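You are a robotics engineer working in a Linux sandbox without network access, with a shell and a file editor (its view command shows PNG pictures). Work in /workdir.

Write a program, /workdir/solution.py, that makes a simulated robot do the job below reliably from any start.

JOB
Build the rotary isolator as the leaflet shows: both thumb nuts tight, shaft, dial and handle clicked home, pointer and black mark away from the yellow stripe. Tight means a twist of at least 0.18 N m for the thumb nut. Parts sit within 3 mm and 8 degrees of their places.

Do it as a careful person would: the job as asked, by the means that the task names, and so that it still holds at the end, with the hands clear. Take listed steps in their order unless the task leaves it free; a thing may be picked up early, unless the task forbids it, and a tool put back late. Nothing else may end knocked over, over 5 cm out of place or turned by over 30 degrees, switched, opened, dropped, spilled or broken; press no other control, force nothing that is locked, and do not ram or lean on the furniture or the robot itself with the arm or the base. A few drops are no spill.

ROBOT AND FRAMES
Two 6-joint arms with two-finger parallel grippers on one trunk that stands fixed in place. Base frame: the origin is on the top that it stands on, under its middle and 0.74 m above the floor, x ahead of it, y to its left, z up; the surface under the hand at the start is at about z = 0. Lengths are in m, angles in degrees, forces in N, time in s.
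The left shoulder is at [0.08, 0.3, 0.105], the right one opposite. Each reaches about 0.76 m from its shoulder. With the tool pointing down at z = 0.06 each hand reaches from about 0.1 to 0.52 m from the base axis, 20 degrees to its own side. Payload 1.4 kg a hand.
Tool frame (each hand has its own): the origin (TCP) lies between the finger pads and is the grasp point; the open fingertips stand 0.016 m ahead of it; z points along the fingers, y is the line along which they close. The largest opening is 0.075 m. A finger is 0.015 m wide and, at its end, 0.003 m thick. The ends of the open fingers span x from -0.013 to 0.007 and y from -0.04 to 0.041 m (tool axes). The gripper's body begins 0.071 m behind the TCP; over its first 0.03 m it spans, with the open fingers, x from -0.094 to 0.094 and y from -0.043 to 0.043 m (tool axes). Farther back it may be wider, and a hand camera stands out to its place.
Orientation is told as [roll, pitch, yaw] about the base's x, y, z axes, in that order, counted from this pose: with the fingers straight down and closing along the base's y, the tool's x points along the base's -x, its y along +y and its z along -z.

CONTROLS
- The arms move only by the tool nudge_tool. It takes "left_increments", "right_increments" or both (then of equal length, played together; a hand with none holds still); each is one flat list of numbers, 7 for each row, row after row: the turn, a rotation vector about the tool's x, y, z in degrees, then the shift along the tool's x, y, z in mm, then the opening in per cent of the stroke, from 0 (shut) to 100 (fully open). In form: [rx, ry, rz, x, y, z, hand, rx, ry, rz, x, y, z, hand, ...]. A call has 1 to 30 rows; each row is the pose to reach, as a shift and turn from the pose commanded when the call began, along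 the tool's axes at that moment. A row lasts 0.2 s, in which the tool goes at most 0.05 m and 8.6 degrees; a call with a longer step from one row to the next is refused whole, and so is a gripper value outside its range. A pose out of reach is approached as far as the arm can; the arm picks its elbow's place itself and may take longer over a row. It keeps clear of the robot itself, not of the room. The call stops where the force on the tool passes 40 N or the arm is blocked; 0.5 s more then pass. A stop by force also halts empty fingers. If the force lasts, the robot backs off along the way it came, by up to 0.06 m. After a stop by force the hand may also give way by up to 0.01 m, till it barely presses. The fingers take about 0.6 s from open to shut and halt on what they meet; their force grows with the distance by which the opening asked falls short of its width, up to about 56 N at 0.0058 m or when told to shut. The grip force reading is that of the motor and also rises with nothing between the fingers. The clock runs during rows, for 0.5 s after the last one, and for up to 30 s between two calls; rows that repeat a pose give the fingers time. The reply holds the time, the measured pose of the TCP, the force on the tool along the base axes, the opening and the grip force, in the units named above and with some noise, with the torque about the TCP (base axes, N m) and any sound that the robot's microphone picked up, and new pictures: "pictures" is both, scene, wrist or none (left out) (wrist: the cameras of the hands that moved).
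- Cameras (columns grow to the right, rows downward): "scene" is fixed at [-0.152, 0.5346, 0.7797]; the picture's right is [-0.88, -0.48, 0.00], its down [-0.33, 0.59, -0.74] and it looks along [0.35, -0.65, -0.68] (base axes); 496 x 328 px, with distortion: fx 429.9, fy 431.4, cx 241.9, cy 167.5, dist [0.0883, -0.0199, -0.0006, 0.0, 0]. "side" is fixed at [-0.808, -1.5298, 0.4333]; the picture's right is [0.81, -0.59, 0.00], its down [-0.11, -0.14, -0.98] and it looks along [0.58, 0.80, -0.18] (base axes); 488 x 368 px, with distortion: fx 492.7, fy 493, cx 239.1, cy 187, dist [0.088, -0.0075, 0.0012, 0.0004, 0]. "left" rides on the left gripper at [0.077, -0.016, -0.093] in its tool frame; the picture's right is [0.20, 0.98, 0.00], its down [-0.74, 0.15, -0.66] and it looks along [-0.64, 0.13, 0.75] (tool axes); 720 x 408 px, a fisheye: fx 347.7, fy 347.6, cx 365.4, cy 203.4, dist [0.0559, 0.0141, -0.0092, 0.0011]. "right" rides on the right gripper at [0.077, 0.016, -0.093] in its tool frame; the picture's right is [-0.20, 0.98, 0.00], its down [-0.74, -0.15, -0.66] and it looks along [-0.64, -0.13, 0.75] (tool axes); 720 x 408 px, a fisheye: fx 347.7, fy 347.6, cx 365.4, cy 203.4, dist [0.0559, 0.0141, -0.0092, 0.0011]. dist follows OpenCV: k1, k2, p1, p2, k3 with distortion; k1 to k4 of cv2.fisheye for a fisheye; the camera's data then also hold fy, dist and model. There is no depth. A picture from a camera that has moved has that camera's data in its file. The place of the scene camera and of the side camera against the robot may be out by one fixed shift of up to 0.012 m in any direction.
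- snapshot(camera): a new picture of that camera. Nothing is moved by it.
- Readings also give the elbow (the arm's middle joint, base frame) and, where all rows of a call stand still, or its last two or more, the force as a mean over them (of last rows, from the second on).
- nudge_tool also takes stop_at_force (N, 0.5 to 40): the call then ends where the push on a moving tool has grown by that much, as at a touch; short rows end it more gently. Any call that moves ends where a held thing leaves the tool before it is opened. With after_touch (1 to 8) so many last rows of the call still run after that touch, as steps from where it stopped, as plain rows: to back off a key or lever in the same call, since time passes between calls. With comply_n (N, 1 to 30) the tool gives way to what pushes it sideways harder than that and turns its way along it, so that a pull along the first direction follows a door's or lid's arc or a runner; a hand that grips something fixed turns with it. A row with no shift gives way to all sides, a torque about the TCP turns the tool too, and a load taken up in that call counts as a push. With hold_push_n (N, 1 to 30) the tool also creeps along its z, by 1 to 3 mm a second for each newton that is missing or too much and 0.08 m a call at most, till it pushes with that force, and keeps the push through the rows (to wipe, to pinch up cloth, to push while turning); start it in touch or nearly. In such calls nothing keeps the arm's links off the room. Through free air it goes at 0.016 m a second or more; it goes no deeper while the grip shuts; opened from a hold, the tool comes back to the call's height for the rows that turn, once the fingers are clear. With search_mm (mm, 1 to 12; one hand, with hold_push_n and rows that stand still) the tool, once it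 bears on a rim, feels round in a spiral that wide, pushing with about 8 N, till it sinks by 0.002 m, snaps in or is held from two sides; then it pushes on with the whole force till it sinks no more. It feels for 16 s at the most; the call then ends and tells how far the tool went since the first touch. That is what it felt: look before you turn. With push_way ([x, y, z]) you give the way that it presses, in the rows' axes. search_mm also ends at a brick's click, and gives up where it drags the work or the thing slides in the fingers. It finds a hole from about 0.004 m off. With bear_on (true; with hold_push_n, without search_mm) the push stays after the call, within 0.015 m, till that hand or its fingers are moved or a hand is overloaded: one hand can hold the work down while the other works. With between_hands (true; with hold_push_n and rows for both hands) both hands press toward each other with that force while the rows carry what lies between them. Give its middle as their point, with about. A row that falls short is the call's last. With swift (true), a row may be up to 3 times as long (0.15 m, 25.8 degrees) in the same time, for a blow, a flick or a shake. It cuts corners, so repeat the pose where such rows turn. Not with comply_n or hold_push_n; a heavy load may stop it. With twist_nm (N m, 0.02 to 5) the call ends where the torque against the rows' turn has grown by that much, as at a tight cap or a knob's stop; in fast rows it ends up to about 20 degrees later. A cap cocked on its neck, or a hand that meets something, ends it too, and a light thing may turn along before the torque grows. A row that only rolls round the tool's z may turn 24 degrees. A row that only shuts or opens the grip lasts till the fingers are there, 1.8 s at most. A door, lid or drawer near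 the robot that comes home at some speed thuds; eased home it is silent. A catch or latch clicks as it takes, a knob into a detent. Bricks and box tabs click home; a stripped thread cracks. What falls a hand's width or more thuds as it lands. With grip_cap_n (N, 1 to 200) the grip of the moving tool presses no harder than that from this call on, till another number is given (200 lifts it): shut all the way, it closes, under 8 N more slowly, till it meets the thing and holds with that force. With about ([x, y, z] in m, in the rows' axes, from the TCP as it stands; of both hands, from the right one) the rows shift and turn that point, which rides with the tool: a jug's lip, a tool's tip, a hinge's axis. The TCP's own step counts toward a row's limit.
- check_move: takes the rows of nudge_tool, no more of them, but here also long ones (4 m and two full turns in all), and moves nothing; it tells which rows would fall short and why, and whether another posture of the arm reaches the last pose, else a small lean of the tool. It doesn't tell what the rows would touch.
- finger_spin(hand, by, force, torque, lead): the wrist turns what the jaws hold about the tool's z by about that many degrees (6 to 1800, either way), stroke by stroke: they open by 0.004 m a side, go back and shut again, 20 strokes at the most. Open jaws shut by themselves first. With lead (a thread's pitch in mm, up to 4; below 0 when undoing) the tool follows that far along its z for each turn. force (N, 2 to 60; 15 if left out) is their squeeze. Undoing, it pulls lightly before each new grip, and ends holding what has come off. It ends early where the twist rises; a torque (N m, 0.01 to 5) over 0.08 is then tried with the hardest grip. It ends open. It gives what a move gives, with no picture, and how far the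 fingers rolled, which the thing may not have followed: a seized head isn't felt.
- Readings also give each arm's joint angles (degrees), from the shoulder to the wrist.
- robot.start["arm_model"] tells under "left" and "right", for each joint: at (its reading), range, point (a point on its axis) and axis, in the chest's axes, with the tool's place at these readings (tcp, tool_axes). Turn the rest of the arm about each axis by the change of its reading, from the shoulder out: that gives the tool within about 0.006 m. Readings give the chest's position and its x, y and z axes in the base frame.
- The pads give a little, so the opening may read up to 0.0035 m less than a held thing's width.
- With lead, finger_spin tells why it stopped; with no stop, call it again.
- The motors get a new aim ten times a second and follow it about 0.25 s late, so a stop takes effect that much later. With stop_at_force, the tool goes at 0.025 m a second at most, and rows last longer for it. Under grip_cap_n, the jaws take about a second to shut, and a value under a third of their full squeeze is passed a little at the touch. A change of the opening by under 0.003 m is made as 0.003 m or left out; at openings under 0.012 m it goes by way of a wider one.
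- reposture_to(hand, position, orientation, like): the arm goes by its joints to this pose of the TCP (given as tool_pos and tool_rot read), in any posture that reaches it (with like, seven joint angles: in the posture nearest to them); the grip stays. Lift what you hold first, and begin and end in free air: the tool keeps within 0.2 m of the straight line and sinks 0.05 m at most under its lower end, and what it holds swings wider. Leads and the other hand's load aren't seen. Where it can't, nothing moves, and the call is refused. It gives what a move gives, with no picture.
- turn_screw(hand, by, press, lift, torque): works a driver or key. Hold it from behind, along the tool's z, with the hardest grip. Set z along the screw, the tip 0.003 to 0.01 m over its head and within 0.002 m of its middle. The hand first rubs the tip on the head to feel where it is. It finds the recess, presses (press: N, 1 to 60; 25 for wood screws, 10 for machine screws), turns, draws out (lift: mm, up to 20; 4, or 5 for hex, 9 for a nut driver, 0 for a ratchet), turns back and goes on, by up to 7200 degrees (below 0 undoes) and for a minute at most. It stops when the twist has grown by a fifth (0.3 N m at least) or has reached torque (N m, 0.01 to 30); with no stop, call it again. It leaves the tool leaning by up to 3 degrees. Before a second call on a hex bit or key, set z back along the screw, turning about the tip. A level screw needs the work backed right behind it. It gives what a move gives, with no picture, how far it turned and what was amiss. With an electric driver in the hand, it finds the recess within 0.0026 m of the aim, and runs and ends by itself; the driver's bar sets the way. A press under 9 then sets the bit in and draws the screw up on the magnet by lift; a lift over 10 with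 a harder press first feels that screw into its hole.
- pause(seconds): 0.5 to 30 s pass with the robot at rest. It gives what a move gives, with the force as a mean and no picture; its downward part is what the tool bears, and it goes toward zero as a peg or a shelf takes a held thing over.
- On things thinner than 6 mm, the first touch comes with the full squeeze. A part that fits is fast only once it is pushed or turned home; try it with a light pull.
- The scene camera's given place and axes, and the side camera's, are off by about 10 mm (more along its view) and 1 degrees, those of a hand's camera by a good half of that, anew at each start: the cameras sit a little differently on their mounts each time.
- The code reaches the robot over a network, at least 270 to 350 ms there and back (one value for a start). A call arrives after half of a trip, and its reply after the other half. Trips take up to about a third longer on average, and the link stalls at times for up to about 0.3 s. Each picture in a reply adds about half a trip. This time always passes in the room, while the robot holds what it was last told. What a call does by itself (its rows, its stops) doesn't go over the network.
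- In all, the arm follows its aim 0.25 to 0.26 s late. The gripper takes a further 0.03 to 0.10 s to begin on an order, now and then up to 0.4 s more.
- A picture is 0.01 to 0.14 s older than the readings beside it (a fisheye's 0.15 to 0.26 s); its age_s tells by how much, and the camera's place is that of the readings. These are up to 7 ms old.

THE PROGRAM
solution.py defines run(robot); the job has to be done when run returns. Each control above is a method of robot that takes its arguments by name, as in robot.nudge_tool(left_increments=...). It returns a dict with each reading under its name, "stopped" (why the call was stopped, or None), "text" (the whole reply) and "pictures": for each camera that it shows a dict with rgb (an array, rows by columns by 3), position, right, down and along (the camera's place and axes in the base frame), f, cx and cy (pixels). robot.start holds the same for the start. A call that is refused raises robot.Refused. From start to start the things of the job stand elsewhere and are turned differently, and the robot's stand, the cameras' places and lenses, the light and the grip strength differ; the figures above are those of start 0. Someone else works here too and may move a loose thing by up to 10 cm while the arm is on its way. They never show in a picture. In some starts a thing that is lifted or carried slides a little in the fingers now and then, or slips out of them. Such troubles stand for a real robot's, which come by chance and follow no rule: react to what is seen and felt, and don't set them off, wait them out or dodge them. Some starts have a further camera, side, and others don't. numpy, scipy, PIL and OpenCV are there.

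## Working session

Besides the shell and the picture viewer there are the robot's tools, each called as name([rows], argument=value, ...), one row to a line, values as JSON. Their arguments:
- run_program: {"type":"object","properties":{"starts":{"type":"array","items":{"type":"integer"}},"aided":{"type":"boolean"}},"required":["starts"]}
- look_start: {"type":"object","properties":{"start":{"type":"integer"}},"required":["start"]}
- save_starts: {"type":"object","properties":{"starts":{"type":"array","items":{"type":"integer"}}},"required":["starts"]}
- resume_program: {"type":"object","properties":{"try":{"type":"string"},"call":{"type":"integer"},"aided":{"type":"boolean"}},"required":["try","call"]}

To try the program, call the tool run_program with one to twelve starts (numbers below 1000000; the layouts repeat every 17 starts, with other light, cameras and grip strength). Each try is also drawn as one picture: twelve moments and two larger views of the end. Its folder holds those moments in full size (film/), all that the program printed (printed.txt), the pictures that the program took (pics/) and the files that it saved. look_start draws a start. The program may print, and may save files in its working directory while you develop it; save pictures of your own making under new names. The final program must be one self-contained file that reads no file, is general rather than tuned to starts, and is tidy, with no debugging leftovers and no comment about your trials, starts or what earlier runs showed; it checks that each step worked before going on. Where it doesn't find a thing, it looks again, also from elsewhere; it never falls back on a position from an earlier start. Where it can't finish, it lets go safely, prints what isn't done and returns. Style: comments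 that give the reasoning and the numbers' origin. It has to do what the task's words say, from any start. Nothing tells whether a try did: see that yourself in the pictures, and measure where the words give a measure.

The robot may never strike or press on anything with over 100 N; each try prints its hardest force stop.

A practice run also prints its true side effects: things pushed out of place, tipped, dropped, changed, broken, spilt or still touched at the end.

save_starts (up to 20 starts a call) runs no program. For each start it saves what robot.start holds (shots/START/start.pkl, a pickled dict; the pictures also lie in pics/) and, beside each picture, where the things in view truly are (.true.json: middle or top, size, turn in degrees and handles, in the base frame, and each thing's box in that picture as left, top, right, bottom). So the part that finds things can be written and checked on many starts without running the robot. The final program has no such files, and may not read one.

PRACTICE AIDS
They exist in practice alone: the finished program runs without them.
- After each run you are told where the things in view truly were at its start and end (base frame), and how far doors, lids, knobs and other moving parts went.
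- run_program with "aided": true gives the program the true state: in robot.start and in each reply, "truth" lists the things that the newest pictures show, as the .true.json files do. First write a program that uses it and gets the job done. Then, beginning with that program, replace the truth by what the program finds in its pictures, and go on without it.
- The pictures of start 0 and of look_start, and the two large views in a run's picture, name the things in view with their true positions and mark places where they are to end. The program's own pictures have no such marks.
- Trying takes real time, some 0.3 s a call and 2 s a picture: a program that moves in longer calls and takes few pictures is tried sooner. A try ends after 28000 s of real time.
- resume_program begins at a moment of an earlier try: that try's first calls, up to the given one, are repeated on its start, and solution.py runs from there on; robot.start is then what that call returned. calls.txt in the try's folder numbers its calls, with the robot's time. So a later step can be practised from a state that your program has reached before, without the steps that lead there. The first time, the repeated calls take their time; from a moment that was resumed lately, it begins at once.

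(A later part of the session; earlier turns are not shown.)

```bash
cd /workdir; cat dev/src/g_hands.py
```

```text
# --------------------------------------------------------------------------- picking and placing

PAD_POINTS = np.array([(x, 0, z) for x in np.linspace(-7, 6.5, 10) for z in np.linspace(-8, TIP_Z + 0.5, 25)])
SPARE = 16.0                                    # how much wider than a part the fingers come down
LET_GO = 4.5                                    # and how much wider they leave it


class Grip:
    """A way to hold a part: `held` is the tool's pose in the part's frame.  The camera's side of
    the hand faces `heading`, and the hand leans to that side by `lean`.  The pads cover the part
    from height `low` to `high`, with the middle of what they cover at `x`.  The hand comes to
    the pose `tool`; if that is `askew`, `aside` or `rolled`, the closing fingers set the part right."""

    def __init__(self, x, heading, lean, width, low, high, cost, askew=0, aside=0, rolled=0):
        turned = pose((np.pi, 0, 0)) @ pose((0, -lean * DEG, 0))
        pad = place(turned, PAD_POINTS)
        lift = low - pad[:, 2].min()
        middle = pad[pad[:, 2] + lift < high, 0].mean()
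        self.held = shift(x, yaw=heading * DEG) @ shift(-middle, 0, lift) @ turned
        self.tool = (shift(x, 0, low, (heading + askew) * DEG) @ pose((rolled * DEG, 0, 0))
                     @ shift(-middle, aside, lift - low) @ turned)
        self.width, self.low, self.rough = width, low, bool(askew or aside or rolled)
        self.opening = min(width + SPARE, STROKE)
        self.cost = cost + abs(lean) / 25 + abs(askew) / 20 + abs(aside) / 4 + abs(rolled) / 8
        self.key = (x, heading, lean, askew, aside, rolled)

    def narrow(self, shape):
        """Take the least opening that passes the part by 3.2 mm, with the lower fingertip at least
        2 mm over the table.  Returns whether there is one that leaves enough of the part to hold."""
        for self.opening in np.arange(STROKE, self.width + 6, -8.0)[::-1]:
            lift = max(2 - place(self.tool, hand_points(self.opening))[:, 2].min(), 0)
            tool = shift(z=lift) @ self.tool
            if hand_distance(place(invert(tool), shape.hull_points), self.opening).min() > 3.2:
                self.tool = tool
                return lift < 3
        return False


def grips(headings, width, low, high, x=0.0, cost=0.0, leans=(0, 10, 20, 30, 45, -10, -20, -30), ways=((),)):
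    return [Grip(x, heading, lean, width, low, high, cost, *way) for heading, lean, way in itertools.product(headings, leans, ways)]


# A deck is taken by an end block, since its floor is thin, and best with its length toward the
# camera.  The fingertips stay 3.5 mm or more over whatever the part rests on.  The steep leans
# are for parts that lie very near a shoulder or very far from it.
DECK_GRIPS = [g for s in (1, -1) for g in grips([90 + 90 * s], 56, 5, 16, 37 * s)
              + grips([90 - 90 * s], 56, 5, 16, 37 * s, cost=3)]
GRIPS = {
    "shaft": grips((0, 90, 180, 270), 7.6, 32, 94, leans=(0, 10, 20, 30, -10, -20)),
    "brown deck": DECK_GRIPS, "black deck": DECK_GRIPS, "grey deck": DECK_GRIPS,
    "end plate": grips((0, 180), 56, 3.5, 13) + [g for x in (-15, 15) for g in grips((0, 180), 56, 3.5, 13, x, 1.5)],
    "cam": grips((90, 270), 19, 3.5, 11) + grips((0, 180), 26, 3.5, 11, cost=0.5),
    "bridge": grips((90, 270), 36, 3.6, 8.9) + grips((90, 270), 36, 3.6, 8.9, leans=(25, 35, 40))
    + grips((0, 180), 8.9, 3.5, 8.9),
    "nut": grips(range(0, 360, 30), 25.2, 3.8, 13, leans=(0, 15, 30, 45, -15, -30)),
    "dial": grips((0, 90, 180, 270), 56, 13, 24),
    "handle": grips((90, 270), 12, 15, 29) + grips((45, 90, 135, 225, 270, 315), 38, 3.5, 12, cost=2)
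    + grips((0, 180), 38, 3.5, 12, cost=1),
}


@functools.cache
def rough_grips(kind):
    """Further grips that do for bringing a part out of a corner."""
    def ways(headings, width, low, high, xs=(0,), askew=(0,), aside=(0,), rolled=(0,)):
        more = list(itertools.product(askew, aside, rolled))
        return [g for x in xs for g in grips(headings, width, low, high, x, 2, (-35, -25, -12, 0, 25, 42), more)]

    if kind == "shaft":
        found = ways((0, 90, 180, 270), 7.6, 32, 94, askew=(-30, -15, 15, 30))
    elif kind == "cam":
        found = [g for h in range(0, 360, 20) for g in ways([h], norm(np.array([26 * np.cos(h * DEG), 19 * np.sin(h * DEG)])),
                                                            3.5, 11, aside=(-14, 0, 14))]
    elif kind == "bridge":
        found = (ways((0, 180), 8.9, 3.3, 8.9, (-13, 0, 13), range(-60, 61, 15), rolled=(-15, 0, 15))
                 + ways((90, 270), 36, 3.6, 8.9))
    elif kind == "nut":
        found = ways(range(0, 360, 30), 25.2, 3.8, 13, aside=(-14, 0, 14))
    elif kind == "handle":
        found = (ways(range(0, 360, 20), 38, 3.5, 12, aside=(-11, 0, 11))
                 + ways((90, 270), 12, 15, 29, askew=range(-45, 46, 15), rolled=(-15, 0, 15)))
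    elif kind == "dial":
        found = ways((0, 90, 180, 270), 56, 13, 24, (-15, 0, 15), (-15, 0, 15))
    else:
        found = ways((0, 180), 56, *((3.5, 5) if kind == "end plate" else (5, 16)), (-39, 39), (-15, 0, 15))
    return [g for g in found if g.narrow(SHAPES[kind])]


class Handler(Mover):
    """Takes parts from the table and sets them down."""

    def descents(self, arm, tools, rise, opening, needed, ignore=(), load=None, upright=False):
        """Cost of coming from `rise` away onto each of the tool poses, along the fingers or else
        `upright`, with at least the `needed` gap to the things; infinite where that can't be done."""
        cost = np.zeros(len(tools))
        rise, opening = np.broadcast_arrays(rise, opening, cost)[:2]
        if len(tools) > LOT:
            return in_lots(lambda i: self.descents(arm, tools[i], rise[i], opening[i], needed, ignore, load, upright),
                           np.arange(len(tools)))
        q, back = arm.solve(tools)[0], rise[:, None] * (UP if upright else -tools[:, :3, 2])
        for share in (0, 1, 0.15, 0.4, 0.7):
            for width in np.unique(opening[np.isfinite(cost)]):
                i = np.flatnonzero(np.isfinite(cost) & (opening == width))
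                at = pose(at=share * back[i]) @ tools[i]
                there, reached = arm.solve(at, q[i])
                # Leave the joints some play, for a closer look will shift the pose a little.
                play = np.minimum(there - arm.low, arm.high - there).min(1) / DEG
                cost[i[~reached | (play < 1)]] = np.inf
                keep = np.isfinite(cost[i])
                if keep.any():
                    i, at, there, play = i[keep], at[keep], there[keep], play[keep]
                    room = self.room_gap(arm, there, width, load, parked=True)
                    near = self.things_gap(at, width, ignore, load) - needed
                    floor = place(at, BODY_POINTS)[..., 2].min(1) - 8
                    worst = np.minimum(np.minimum(room, near), floor)
                    cost[i] += np.where(worst < 0, np.inf, 0.6 / (1 + np.abs(worst) / 2) + 0.6 / play
                                        + 1 / (1 + (room / 6) ** 2))
        return cost

    @staticmethod
    def rise_for(thing, grip):
        return thing.shape.top - grip.low + 22

    def grip_costs(self, arm, thing, places, choice, loaded=False):
        """Cost of each grip (columns) on the thing if it stood at each of the places (rows)."""
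        tools = (places[:, None] @ np.array([g.held if loaded else g.tool for g in choice])).reshape(-1, 4, 4)
        rise, opening, own = np.tile([(self.rise_for(thing, g), g.opening, g.cost) for g in choice], (len(places), 1)).T
        return (self.descents(arm, tools, rise, opening, 3.0, [thing]) + own).reshape(len(places), -1)

    def best_grips(self, arm, thing, choice, added=0.0, count=1):
        """The cheapest grips on a thing where it lies, each with its cost.  A grip that has
        failed on this thing costs more, and so do those from the same side."""
        costs = self.grip_costs(arm, thing, thing.world[None], choice)[0] + added
        costs += [sum(1.5 + 2 * (key == g.key) for side, key in thing.tried if (side, key[1]) == (arm.side, g.key[1]))
                  for g in choice]
        return [(costs[i], choice[i]) for i in np.argsort(costs)[:count] if costs[i] < np.inf]

    def travel(self, arm, goal, **options):
        """Go by a free route to a pose of the tool, and take a picture there."""
        self.rest(self.other(arm))
        q, reached = arm.approach(goal)
        corners = self.route(arm, q) if reached else None
        if reached and corners is None:
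            self.rest(arm)
            corners = self.route(arm, q)
        if corners is None:
            raise Trouble(f"the {arm.side} arm finds no free way")
        return self.follow_route(arm, corners, look=True, **options)

    def slide(self, arm, goal, step=8.0, **options):
        """Go straight to a pose of the tool, by `step` a row."""
        path = arm.line(goal, step)
        if path is None:
            raise Trouble(f"the {arm.side} arm is at the end of its reach")
        return self.step(arm, path, **options)

    def settle(self, arm, goal, points, within, tries=4):
        """Work off what friction leaves of a move, till these points of the tool's frame are
        sideways within so many millimetres of where they are at the goal."""
        for attempt in range(tries + 1):
            off = norm((place(arm.tool, points) - place(goal, points)) * [1, 1, 0.4]).max()
            self.log("settle", None, None, off, untwist(invert(goal) @ arm.tool) * [1, 1, 1, 57, 57, 57])
            if off < within or attempt == tries or arm.bears:
                return off
            self.step(arm, arm.between(arm.q, arm.eased(arm.solve(goal, arm.q)[0]), pace=0.2), still=1)

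    def lose(self, thing):
        """Note that a thing is not where it was thought to be."""
        for arm in self.arms:
            if arm.held is thing:
                arm.held = None
        thing.last, thing.parent, thing.pose = thing.world[:3, 3], None, None

    def confirm(self, arm, picture, thing):
        """Make sure of a loose thing in a picture from just above it."""
        if not self.refind(arm, picture, thing, (6, 6, 0), (0, 0, 10)):
            self.lose(thing)
            raise Trouble(f"the {thing.kind} is no longer where it was seen")

    def hover(self, arm, thing, grip):
        """Bring the open fingers over a part and make sure of it, and of the way down to it."""
        if arm.opening > grip.opening + 3:
            self.step(arm, arm.q[None], still=2, opening=grip.opening)
        for _ in range(3):
            aimed = thing.world
            above = aimed @ grip.tool @ shift(z=-self.rise_for(thing, grip))
            self.confirm(arm, self.travel(arm, above, opening=grip.opening), thing)
            if self.grip_costs(arm, thing, thing.world[None], [grip])[0, 0] == np.inf:
                break
            change = untwist(invert(aimed) @ thing.world)
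            if norm(change[:3]) < 8 and norm(change[3:]) < 8 * DEG:
                if self.allowed(arm, [arm.q, arm.solve(thing.world @ grip.tool, arm.q)[0]]):
                    return
                break
        raise Trouble(f"the {thing.kind} can't be taken from this side")

    def pick(self, arm, thing, grip):
        """Take a part from the table, coming and going along the fingers."""
        rise = self.rise_for(thing, grip)
        tips = np.array([[0, s * grip.width / 2, TIP_Z] for s in (1, -1)])

        def goal(back=0.0):
            return thing.world @ grip.tool @ shift(z=-back)

        thing.tried.append((arm.side, grip.key))
        self.hover(arm, thing, grip)
        # Half way down the picture is sharper, and the fingers still stand over the part.
        self.slide(arm, goal(rise - 16), still=1)
        self.settle(arm, goal(rise - 16), tips, 1.5, tries=1)
        self.confirm(arm, self.look(arm), thing)
        self.slide(arm, goal(1.0), step=6.0, still=1)
        if self.settle(arm, goal(), tips, 0.7, tries=3) > 2.5:
            raise Trouble(f"the fingers don't get down round the {thing.kind}")
        self.step(arm, arm.q[None], still=5, opening=0.0)
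        self.log("shut", None, None, arm.opening, arm.reply[f"{arm.side}_grip_force"])
        if not grip.width - 4.5 < arm.opening < grip.width + 2.5:
            self.step(arm, arm.q[None], still=4, opening=grip.opening)
            self.slide(arm, goal(rise))
            self.belief.loosen(thing, "pose", np.diag(spreads((4, 4, 0), (0, 0, 8)) ** 2))
            raise Trouble(f"the fingers did not close on the {thing.kind} as they should")
        # The closing fingers centre the part and turn it square to them.
        off = untwist(invert(arm.tool) @ thing.world @ grip.tool)
        self.put(thing, arm, twist(off * [1, 0, 1, 0, 1, 0]) @ invert(grip.held), (0.7, 0.4, 0.7), (0.7, 1.0, 1.5))
        if grip.rough:
            self.belief.loosen(thing, "pose", np.diag(spreads((3, 3, 1.5), (4, 4, 12)) ** 2))
        arm.held, arm.width, thing.tried, thing.grade = thing, arm.opening, [], 1.0
        self.slide(arm, arm.tool @ shift(z=-max(rise - 10, 26)), look=True)
        self.check_load(arm)

    def check_load(self, arm, seen=True):
        """Make sure that a part is still in the fingers, and that the last picture showed it."""
        thing = arm.held
        if arm.opening < arm.width - 3:
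            self.lose(thing)
            raise Trouble(f"the {thing.kind} slipped out of the fingers")
        self.log("held", None, None, untwist(thing.pose) * [1, 1, 1, 57.3, 57.3, 57.3])
        if seen and thing not in self.fits:
            raise Trouble(f"the {thing.kind} can't be made out in the fingers")

    def let_go(self, arm, away, parent, at, mm, degrees):
        """Open a little, note where the part stays, and go straight away; returns a picture."""
        thing, arm.held = arm.held, None
        self.put(thing, parent, at, mm, degrees)
        self.step(arm, arm.q[None], still=3, opening=arm.width + 1.5 + LET_GO)
        return self.slide(arm, pose(at=away) @ arm.tool, look=True)

    def sink(self, arm, goal, step):
        """Lower a part straight to a pose of the tool, or till it bears on something.  Friction
        may leave the arm short with no force on it, and it is then aimed lower; it may also feign
        a touch, so the arm goes on after a stop as long as it gets anywhere."""
        path, lower = arm.line(goal, step), 0.0
        if path is None:
            raise Trouble(f"the {arm.side} arm is at the end of its reach")
        while path is not None:
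            before = arm.tool[2, 3]
            ran = arm.play(path, still=1, pressing=True, stop_at_force=14)
            self.log("sink", None, None, arm.tool[:3, 3] - goal[:3, 3], arm.force, str(arm.reply["stopped"])[:20])
            self.check_load(arm, seen=False)
            lower += 1.5 * ran
            if arm.bears or arm.tool[2, 3] < goal[2, 3] + 1 or lower > 5 or not ran and before - arm.tool[2, 3] < 2:
                return
            path = arm.solve(shift(z=-lower) @ goal, arm.q)[0][None] if ran else arm.line(goal, step)

    def set_down(self, arm, at):
        """Stand the held part on the table; by touch from higher up, if it can't be made out."""
        thing = arm.held

        def goal(back):
            return at @ invert(thing.pose) @ shift(z=-back)

        self.travel(arm, goal(45 if thing.misses else 24))
        self.check_load(arm, seen=False)
        if not thing.misses:
            self.slide(arm, goal(5), step=5.0, still=1)
            self.settle(arm, goal(5), place(thing.pose, thing.shape.corners), 1.5, tries=2)
        self.sink(arm, goal(-1), 1.5)
        stands, away = shift(*thing.world[:2, 3], yaw=yaw_of(thing.world)), -(thing.shape.top + 20) * arm.tool[:3, 2]
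        self.confirm(arm, self.let_go(arm, away, None, stands, (2, 2, 0.15), (0.1, 0.1, 3)), thing)

    def free_places(self, thing, count=500):
        """Poses on the bare table before the robot, with room for the fingers round the thing."""
        cells = CHART[self.table]
        reach = np.min([norm(cells - a.shoulder) for a in self.arms], axis=0)
        cells = cells[(reach < 480) & (reach > 170) & (norm(cells) > 160) & (cells[:, 0] > 90)]
        places = pose(np.outer(self.random.uniform(-np.pi, np.pi, count), UP), self.random.choice(cells, count))
        corners = place(places, thing.shape.ring)
        room = np.minimum(FIXTURES.distance(corners + UP).min(1),
                          -(corners[..., :2] @ self.fences[:, :2].T + self.fences[:, 2]).max((1, 2)))
        if self.leaflet is not None:
            room = np.minimum(room, LEAFLET.distance(place(invert(self.leaflet), corners + UP)).min(1))
        for other in self.found():
            if other is not thing:
                room = np.minimum(room, self.part_gap(invert(other.world) @ places, thing.shape, other.shape))
        return places[room > 22]

    def move_over(self, thing, taker, wanted):
        """Bring a part to a place where the taker gets it by one of the `wanted` grips (with
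        their costs), or failing that nearer to the base."""
        places = self.free_places(thing)
        after = 50 + norm(places[:, :3, 3] - self.base.world[:3, 3]) / 10
        after = np.minimum(after, (self.grip_costs(taker, thing, places, list(wanted)) + list(wanted.values())).min(1))
        after += norm(places[:, :3, 3] - thing.world[:3, 3]) / 400
        places, after = places[np.argsort(after)], np.sort(after)
        if thing.parent is None:
            options = []
            for choice in (GRIPS[thing.kind], rough_grips(thing.kind)):
                if min((o[0] for o in options), default=np.inf) > 6:
                    options += [(cost, arm, g) for arm in self.arms for cost, g in self.best_grips(arm, thing, choice, count=5)]
        else:
            low = place(invert(thing.pose), PAD_POINTS)[:, 2].min()
            grip = Grip(0, 0, 0, thing.parent.width + 1.5, low, low + 99, 0)
            grip.held = invert(thing.pose)
            options = [(0.0, thing.parent, grip)]
        best = (np.inf,)
        for cost, arm, grip in sorted(options, key=lambda o: o[0]):
            if len(places) and cost + after[0] < best[0]:
                total = cost + after + self.grip_costs(arm, thing, places, [grip], loaded=True)[:, 0]
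                if total.min() < best[0]:
                    best = total.min(), arm, grip, places[total.argmin()]
        if best[0] == np.inf:
            raise Trouble(f"no hand can get at the {thing.kind}")
        _, arm, grip, at = best
        self.log("move", None, None, thing.kind, arm.side, grip.key, best[0], at[:2, 3], yaw_of(at) / DEG)
        if arm.held is not thing:
            self.pick(arm, thing, grip)
        self.set_down(arm, at)
```

```bash
cd /workdir; cat dev/src/h_job.py dev/src/i_nuts.py dev/src/j_run.py
```

```text
# --------------------------------------------------------------------------- the job

# Heights on the base, as close pictures of the built-in parts give them.
SHAFT_FOOT, STACK_FOOT, PLATE_TOP, DIAL_FOOT, SHAFT_TOP = 9.5, 15.0, 69.0, 69.5, 104.0
PITCH, THREAD_START = 1.0, 7.0                  # an M6 nut slides on till it is 7 mm over the plate


class Step:
    """One part to fit: its seat on the base, and the heights of its foot, falling, at which it
    meets something that it has to pass over or go into."""

    def __init__(self, kind, x, y, z, entries):
        self.kind, self.seat, self.entries = kind, shift(x, y, z), [e - z for e in entries]
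        self.thing, self.rests, self.inspected = None, None, False


def leaflet_steps():
    steps = [Step("shaft", 0, 0, SHAFT_FOOT, [BLOCK_TOP])]
    for level, colour in enumerate(("brown", "black", "grey")):
        z = STACK_FOOT + level * DECK_HEIGHT
        steps += [Step(f"{colour} deck", 0, 0, z, [SHAFT_TOP, STUD_TOP]),
                  Step("cam", 0, 0, z + DECK_FLOOR, [SHAFT_TOP]),
                  Step("bridge", 0, SLOT_Y - 0.5, z + DECK_FLOOR, [])]
    return steps + [Step("end plate", 0, 0, STACK_FOOT + 3 * DECK_HEIGHT, [SHAFT_TOP, STUD_TOP]),
                    *[Step("nut", x, 0, PLATE_TOP + THREAD_START, [STUD_TOP]) for x in (-STUD_X, STUD_X)],
                    Step("dial", 0, 0, DIAL_FOOT, [SHAFT_TOP]),
                    Step("handle", 0, 0, DIAL_FOOT + 24, [SHAFT_TOP])]


class Builder(Handler):
    """Fetches the parts and fits them onto the base."""

    def __init__(self, robot):
        super().__init__(robot)
        self.steps = leaflet_steps()

    def rise_over(self, step):
        """Height over its seat from which a part comes straight down."""
        top = STUD_TOP if step.kind in ("shaft", "bridge", "nut") else SHAFT_TOP
        return top + 12 - step.seat[2, 3]

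    def fitting_costs(self, step, tools, widths, needed=0.8):
        """Cost of fitting the part with the tool at each of these poses in its frame, and the
        seat for each: the cheapest of the turns at which the part is the same."""
        period = PERIOD.get(step.kind, 2 * np.pi)
        seats = step.seat @ pose(np.outer(np.arange(0, 2 * np.pi - 0.01, period), UP))
        goals = (self.base.world @ seats[:, None] @ tools).reshape(-1, 4, 4)
        openings = np.tile(np.asarray(widths) + LET_GO, len(seats))
        loose = [t for t in self.found() if t.kind == step.kind and t.parent is None]
        costs = self.descents(self.fitter, goals, self.rise_over(step), openings, needed, loose, upright=True).reshape(len(seats), -1)
        return costs.min(0), seats[costs.argmin(0)]

    @property
    def fitter(self):
        return min(self.arms, key=lambda arm: norm(arm.shoulder - self.base.middle))

    def wanted_grips(self, step):
        """The grips with which the part can be fitted, with their costs."""
        choice = GRIPS[step.kind]
        costs = self.fitting_costs(step, np.array([g.tool for g in choice]), [g.width for g in choice])[0]
        if not np.isfinite(costs).any():
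            raise Trouble(f"the hand can't bring the {step.kind} to its place")
        return {g: c for g, c in zip(choice, costs) if c < np.inf}

    def loose_part(self, kind):
        """A part of this kind that is not built in yet; it is searched for if need be."""
        def candidates():
            return [t for t in self.found() if t.kind == kind and t.parent is not self.base]

        if not candidates():
            self.look_for(candidates, next(t.last for t in self.missing() if t.kind == kind))
        if not candidates():
            raise Trouble(f"the {kind} is nowhere to be seen")
        return min(candidates(), key=lambda t: (t.parent is None, norm(t.middle - self.base.middle)))

    def take_stock(self):
        """Look for loose things that are no longer where they were: they may now be in the way."""
        self.drop_doubtful()
        for thing in self.missing():
            if thing.pose is None and not thing.sought:
                thing.sought = True
                self.look_for(lambda: thing.pose is not None, thing.last)
        if self.base.pose is None:
            raise Trouble("the base is nowhere to be seen")

    def fetch(self, step):
        """Get the part into the fitting hand in such a way that it can be fitted; returns the seat."""
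        arm = self.fitter
        for _ in range(6):
            thing, wanted = self.loose_part(step.kind), self.wanted_grips(step)
            if thing.parent is arm:
                cost, seat = self.fitting_costs(step, invert(thing.pose)[None], [arm.width + 1.5], needed=-0.7)
                if cost[0] < np.inf and thing.misses < 3:
                    return seat[0]
            elif thing.parent is None and len(thing.tried) < 3:
                best = self.best_grips(arm, thing, list(wanted), list(wanted.values()))
                self.log("fetch", None, None, step.kind, *[(g.key, round(c, 1)) for c, g in best])
                if best:
                    self.pick(arm, thing, best[0][1])
                    continue
            self.move_over(thing, arm, wanted)
        raise Trouble(f"no fit grip on the {step.kind} was got")

    def over(self, arm, seat, height):
        """Pose of the tool with its part this high over the seat."""
        return self.base.world @ shift(z=height) @ seat @ invert(arm.held.pose)

    def offset(self, thing, seat):
        """How far a part is from its seat, as a twist."""
        return untwist(invert(self.base.world @ seat) @ thing.world)

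    def sees_base(self, arm, picture):
        return any(t.parent is self.base for t in self.fits) or self.refind(arm, picture, self.base, (4, 4, 0), (0, 0, 4))

    def find_base(self, arm, picture):
        if not self.sees_base(arm, picture):
            raise Trouble("the base can't be made out")

    def bring_over(self, arm, step, seat):
        """Carry the part over its seat, making sure of it and of the base.  A wide part hides
        the base, so that is first looked at from beside, best on the camera's side of the hand."""
        rise, side = self.rise_over(step), np.sign(arm.mount[1, 3])
        for aside in (-55, 80, -90) if "deck" in step.kind or step.kind == "end plate" else (0, -45, 45):
            goal = self.over(arm, seat, rise) @ shift(y=aside * side)
            q, reached = arm.approach(goal)
            if reached and self.gap(arm, q[None])[0] > 3:
                picture = self.travel(arm, goal)
                self.check_load(arm)
                if self.sees_base(arm, picture):
                    return self.slide(arm, self.over(arm, seat, rise), step=15.0, still=1)
        raise Trouble("the base can't be made out")

    def close_in(self, arm, seat, height):
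        """Come down to this height over the seat and look.  The last corrections are made on the
        way down, so that the joints that carry the descent keep to one side of their friction.
        A bridge has only 2.5 mm to pass the cam, so it comes down farther out."""
        thing = arm.held
        foot = place(thing.pose, thing.shape.corners[thing.shape.corners[:, 2] == 0])
        wide = shift(y=-2.5 * (thing.kind == "bridge")) @ seat
        self.slide(arm, self.over(arm, wide, height + 7), step=8.0, still=1)
        self.settle(arm, self.over(arm, wide, height + 5), foot, 1.0, tries=1)
        self.look(arm)
        self.check_load(arm)
        for above in (3.5, 2, 1, 0.3, 0):
            off = self.settle(arm, self.over(arm, wide if above > 3 else seat, height + above), foot, 0.5, tries=1)
            if off < 0.6 and above < 3 or arm.bears:
                break

    def feel_in(self, arm, force=4.0, reach=3.0):
        """Let the robot feel round for the way in; it then pushes on as far as the part goes."""
        lower = arm.chain(arm.solve(shift(z=-10) @ arm.tool, arm.q)[0])[0]
        way = (invert(arm.read) @ lower)[:3, 3]
        arm.play(arm.q[None], still=1, hold_push_n=force, search_mm=reach, push_way=(way / norm(way)).round(4).tolist())
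        self.log("feel", None, None, arm.force, arm.reply["text"])

    def look_again(self, arm):
        """Measure where the part has got to; its push may have moved the loose base."""
        self.belief.loosen(self.base, "pose", np.diag(spreads((1, 1, 0), (0, 0, 1)) ** 2))
        self.look(arm)
        self.check_load(arm, seen=False)

    def lower(self, arm, step, seat):
        """Thread the part over or into what it meets, down to its seat."""
        thing = arm.held

        def height():
            self.log("at", None, None, self.offset(thing, seat) * [1, 1, 1, 57.3, 57.3, 57.3])
            return self.offset(thing, seat)[2]

        for entry in step.entries:
            if height() > entry + 1:
                self.close_in(arm, seat, entry + 1.5)
                self.sink(arm, self.over(arm, seat, max(entry - 3.5, -0.5)), 1.3)
            if height() > entry - 1.7:
                self.feel_in(arm)
                self.look_again(arm)
            if height() > entry - 1.7:
                raise Trouble(f"the {step.kind} does not go on")
        if height() > 7:
            self.sink(arm, self.over(arm, seat, 4), 3.0)
        self.sink(arm, self.over(arm, seat, 0), 1.3)
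        if height() > 7.5:
            raise Trouble(f"the {step.kind} sticks on its way down")

    def slot_in(self, arm, seat):
        """Put a bridge into its slot, whose 2.5 mm rim is too low for that search.  A picture tells
        whether it is down; if not, places round about are tried, and at last the lowest is taken."""
        aims, heights = [shift(x, y) @ seat for x, y in ((0, 0), (0, -1.4), (0, 1.2), (1.1, 0), (-1.1, 0))], []
        for attempt in range(len(aims) + 3):
            aim = aims[attempt] if attempt < len(aims) else aims[np.argmin(heights[:len(aims)])]
            self.close_in(arm, aim, 4.5)
            self.sink(arm, self.over(arm, aim, -1.5), 1.3)
            self.look_again(arm)
            off = self.offset(arm.held, seat)
            self.log("slot", None, None, off * [1, 1, 1, 57.3, 57.3, 57.3])
            heights.append(off[2])
            if off[2] < 0.8 or attempt >= len(aims) and off[2] < min(min(heights) + 0.5, 2):
                return
        raise Trouble("the bridge does not go into its slot")

    def press_home(self, arm):
        """Press harder and harder till the part snaps in; the arm gives about 1 mm for 3 N."""
        start = arm.tool
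        for depth in (4, 7, 9, 11, 13, 15):
            ran = arm.play(arm.solve(shift(z=-depth) @ start, arm.q)[0][None], still=1, pressing=True)
            self.log("press", None, None, depth, arm.tool[:3, 3] - start[:3, 3], arm.force, arm.reply["text"])
            if "snap" in arm.heard or not ran or arm.force[2] > 32:
                break
        arm.play(arm.q[None], still=1)
        if "snap" not in arm.heard:
            raise Trouble(f"the {arm.held.kind} does not click home")

    def fit(self, arm, step, seat):
        thing = arm.held
        self.bring_over(arm, step, seat)
        arm.heard = ""
        if step.kind == "bridge":
            self.slot_in(arm, seat)
        else:
            self.lower(arm, step, seat)
        if step.kind in ("shaft", "dial", "handle"):
            self.press_home(arm)
        clear = self.over(arm, seat, self.rise_over(step))
        step.thing, step.rests, step.inspected = thing, seat, False
        self.let_go(arm, 22 * UP, self.base, seat, (0.6, 0.6, 1.0), (1, 1, 2))
        self.slide(arm, clear, step=12.0)

    def inspect(self, arm, step):
        """See that a part has stayed in its seat.  One that has not counts as loose again."""
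        thing, picture = step.thing, self.look(arm)
        for _ in range(2):
            if picture is None or self.refind(arm, picture, thing, 3, 8):
                break
            picture, _ = self.view(arm, thing.middle[None], np.ones(1), farthest=300)
        off = self.offset(thing, step.rests)
        self.log("fitted", None, None, thing in self.fits, off * [1, 1, 1, 57.3, 57.3, 57.3])
        if thing in self.fits and (norm(off[:3]) > 2.8 or norm(off[3:]) > 7 * DEG):
            step.thing = None
            self.put(thing, None, thing.world, 1.5, 3)
            raise Trouble(f"the {thing.kind} is not in its seat")
        step.inspected = True


# --------------------------------------------------------------------------- thumb nuts

SPIN_GRIP = Grip(0, 0, 0, 25.2, 7, 13, 0)
SPIN_OPENING = 38.0
# The twist rises by about 0.01 N m a degree once a nut is down.  0.18 is asked for, and the
# fingers slip at about 0.43, so the last twist aims between the two.
SNUG_NM, TIGHT_NM = 0.14, 0.27


class Tightener(Builder):
    """Runs the thumb nuts down.  The robot's own finger_spin goes by the readings, and as the
    last joint's axis lies 43 mm beside the fingers, these then truly stray by some 4 mm in a
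    quarter turn.  So the strokes are made here, with the arm's errors taken out."""

    base_stood = None

    def spin_poses(self, nut, yaws, lower=0.0):
        yaws = np.atleast_1d(yaws)
        at = pose(np.outer(yaws, UP), nut.pose[:3, 3] - np.outer(lower + 0 * yaws, UP))
        return self.base.world @ at @ SPIN_GRIP.held

    def free_stroke(self, arm, nut):
        """First and last turn of the longest clockwise stroke in which the fingers' wedges pass
        the shaft, even with the nut right down."""
        yaws = -np.arange(0, 720, 5) * DEG
        tools = self.spin_poses(nut, yaws, nut.pose[2, 3] - PLATE_TOP)
        free = np.isfinite(self.descents(arm, tools, THREAD_START + 5, SPIN_OPENING, 1.2, [nut], upright=True))
        free[1:] &= norm(np.diff(arm.solve(tools)[0], axis=0)) < 20 * DEG
        runs = [list(run) for ok, run in itertools.groupby(range(len(yaws)), free.__getitem__) if ok]
        run = max(runs, key=len, default=[])
        if len(run) < 10:
            raise Trouble("the hand has no room to turn the nut")
        spare = max(len(run) - 41, 2) // 2
        return yaws[run[spare]], yaws[run[-1 - spare]]

    def turned_since(self, arm, yaw):
        """How far the hand has turned clockwise from this turn; a stroke is under 270 degrees."""
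        now = yaw_of(invert(self.base.world) @ arm.tool @ invert(SPIN_GRIP.held))
        return wrap(yaw - now - np.pi * 0.75) + np.pi * 0.75

    def come_round(self, arm, nut, yaw):
        """Bring the open fingers down round the nut, correcting just before their tips pass its top."""
        tips = np.array([[0, s * SPIN_OPENING / 2, TIP_Z] for s in (1, -1)])
        self.find_base(arm, self.travel(arm, self.spin_poses(nut, yaw, -30)[0], opening=SPIN_OPENING))
        self.slide(arm, self.spin_poses(nut, yaw, -13)[0], still=1)
        self.settle(arm, self.spin_poses(nut, yaw, -11)[0], tips, 1.2, tries=2)
        self.slide(arm, self.spin_poses(nut, yaw)[0], step=3.0, still=1, stop_at_force=14)

    def pull(self, nut):
        """Friction in the thread drags the loose base round.  This is the shift of the nut, up to
        3 mm a stroke, that swings the base back to how it stood and draws it some way home."""
        now, home = self.base.world, self.base_stood
        pull = ((home - now)[:3, :3] @ nut.pose[:3, 3] + 0.3 * (home - now)[:3, 3]) * [1, 1, 0]
        return pull * min(1, 3 / (norm(pull) + 1e-9))

    def stroke(self, arm, nut, first, last, step, press, twist_nm):
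        """Grip the nut and turn it, bearing down by `press` millimetres (3 N each) so that the
        thread takes and the loose base keeps still.  Returns whether the twist was reached."""
        start = self.spin_poses(nut, first)[0]
        if norm(start[:3, 3] - arm.tool[:3, 3]) > 7:
            raise Trouble("the fingers are not round the nut")
        self.step(arm, arm.between(arm.q, arm.eased(arm.solve(start, arm.q)[0])), still=1, opening=0.0)
        if abs(arm.opening - SPIN_GRIP.width + 0.7) > 2.6:
            raise Trouble("the fingers did not close on the nut")
        yaws = np.linspace(first, last, int((first - last) / step) + 2)[1:]
        tools = self.spin_poses(nut, yaws, press + (first - yaws) * PITCH / (2 * np.pi))
        path = arm.solve(pose(at=np.outer((first - yaws) / (first - last), self.pull(nut))) @ tools)[0]
        ran = arm.play(path, still=1, pressing=True, swift=True, twist_nm=twist_nm)
        turned = self.turned_since(arm, first)
        self.log("stroke", None, None, turned / DEG, step / DEG, arm.opening, arm.force, np.array(arm.reply[arm.side + "_moment"]), str(arm.reply["stopped"])[28:50])
        height = max(nut.pose[2, 3] - turned * PITCH / (2 * np.pi), PLATE_TOP)
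        self.put(nut, self.base, shift(*nut.pose[:2, 3], height, yaw_of(nut.pose) - turned), (0.1, 0.1, 0.4), (0.3, 0.3, 8))
        if not ran and "torque" not in arm.reply["stopped"]:
            raise Trouble(f"the {arm.side} arm was stopped: {arm.reply['stopped']}")
        return not ran

    def swing_back(self, arm, nut, first):
        """Open, go back to a stroke's first turn, and see where the base has been pushed to."""
        turned = self.turned_since(arm, first)
        yaws = np.linspace(first - turned, first, int(abs(turned) / (19 * DEG)) + 2)[1:]
        self.belief.loosen(self.base, "pose", np.diag(spreads((1.5, 1.5, 0), (0, 0, 1.5)) ** 2))
        path = np.vstack([arm.q, arm.q, arm.solve(self.spin_poses(nut, yaws))[0]])
        self.find_base(arm, self.step(arm, path, look=True, opening=SPIN_OPENING, at_row=1, swift=True))
        self.log("back", None, None, nut in self.fits, nut.pose[:3, 3], untwist(invert(self.spin_poses(nut, first)[0]) @ arm.tool)[:3],
                 self.base.pose[:2, 3], yaw_of(self.base.pose) / DEG)

    def tighten(self, arm, nut):
        """Run a nut down, swiftly but for its last turn, and then twist it tight slowly."""
        first, last = self.free_stroke(arm, nut)
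        self.log("free", None, None, first / DEG, (first - last) / DEG)
        self.come_round(arm, nut, first)
        self.base_stood = self.base.world if self.base_stood is None else self.base_stood
        snug = False
        for _ in range(int(1.5 * THREAD_START / PITCH * 2 * np.pi / (first - last)) + 3):
            near = nut.pose[2, 3] < PLATE_TOP + 1.2 * PITCH
            if not snug:
                snug = self.stroke(arm, nut, first, last, (10 if near else 21) * DEG, 3, SNUG_NM)
            elif self.stroke(arm, nut, first, max(last, first - 60 * DEG), 2.5 * DEG, 5, TIGHT_NM):
                break
            else:
                snug = False
            self.swing_back(arm, nut, first)
        else:
            raise Trouble("the nut does not get tight")
        self.step(arm, arm.q[None], still=2, opening=SPIN_OPENING)
        self.belief.loosen(nut, "pose", np.diag(spreads((0, 0, 1), 0) ** 2))
        self.slide(arm, shift(z=30) @ arm.tool, look=True)
        self.log("tight", None, None, nut in self.fits, nut.pose[:3, 3])
        if nut.pose[2, 3] > PLATE_TOP + 2.5:
            raise Trouble("the nut is tight before it is down")
        self.put(nut, self.base, shift(*nut.pose[:2, 3], PLATE_TOP, yaw_of(nut.pose)), 0.2, (0.3, 0.3, 5))


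# --------------------------------------------------------------------------- the run

class Job(Tightener):
    """Takes the leaflet's steps in order and tries a step anew after a mishap."""

    ATTEMPTS = 12

    def retreat(self, arm):
        """Let go of whatever is fixed, and rise straight till the hand and its load are clear."""
        if arm.held is None and arm.command == 0:
            arm.play(arm.q[None], still=3, opening=arm.opening + 10)
        if arm.held is not None and arm.opening < arm.width - 3:
            self.lose(arm.held)
        tools = pose(at=np.outer(np.arange(0, 140, 10), UP)) @ arm.tool
        gaps = self.things_gap(tools, arm.opening, (), arm.held and (arm.held.shape, arm.held.pose))
        for tool in tools[np.argmax(gaps >= min(8, gaps.max())):0:-1]:
            path = arm.line(tool, 6.0)
            if path is not None and self.room_gap(arm, path, arm.opening).min() > -3:
                arm.play(path, still=1)
                break

    def carry_out(self, step):
        for attempt in range(self.ATTEMPTS):
            try:
                self.log("STEP", None, None, step.kind, attempt)
                if attempt:
                    for arm in self.arms:
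                        self.retreat(arm)
                if step.thing is None:
                    self.take_stock()
                    self.fit(self.fitter, step, self.fetch(step))
                if not step.inspected:
                    self.inspect(self.fitter, step)
                if step.kind == "nut":
                    self.tighten(self.fitter, step.thing)
                return
            except (Trouble, self.robot.Refused, np.linalg.LinAlgError) as trouble:
                print(f"{step.kind}: {trouble}"[:160])
                self.log("TROUBLE", None, None, str(trouble))
        raise Trouble(f"the {step.kind} could not be fitted")

    def wind_up(self):
        """Put down whatever is still held, and take the hands away."""
        for arm in self.arms:
            try:
                self.retreat(arm)
                if arm.held is not None:
                    self.move_over(arm.held, arm, {GRIPS[arm.held.kind][0]: 0.0})
                self.rest(arm)
            except (Trouble, self.robot.Refused) as trouble:
                print(f"The {arm.side} hand is not put away: {trouble}")


def run(robot):
    job = Job(robot)
    to_do = list(job.steps)
    try:
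        job.explore()
        while to_do:
            job.carry_out(to_do[0])
            to_do.pop(0)
    except (Trouble, robot.Refused) as trouble:
        print(f"Stopped, because {trouble}. Not done: {', '.join(step.kind for step in to_do)}.")
    job.wind_up()
    if not to_do:
        print("The isolator is built.")
```

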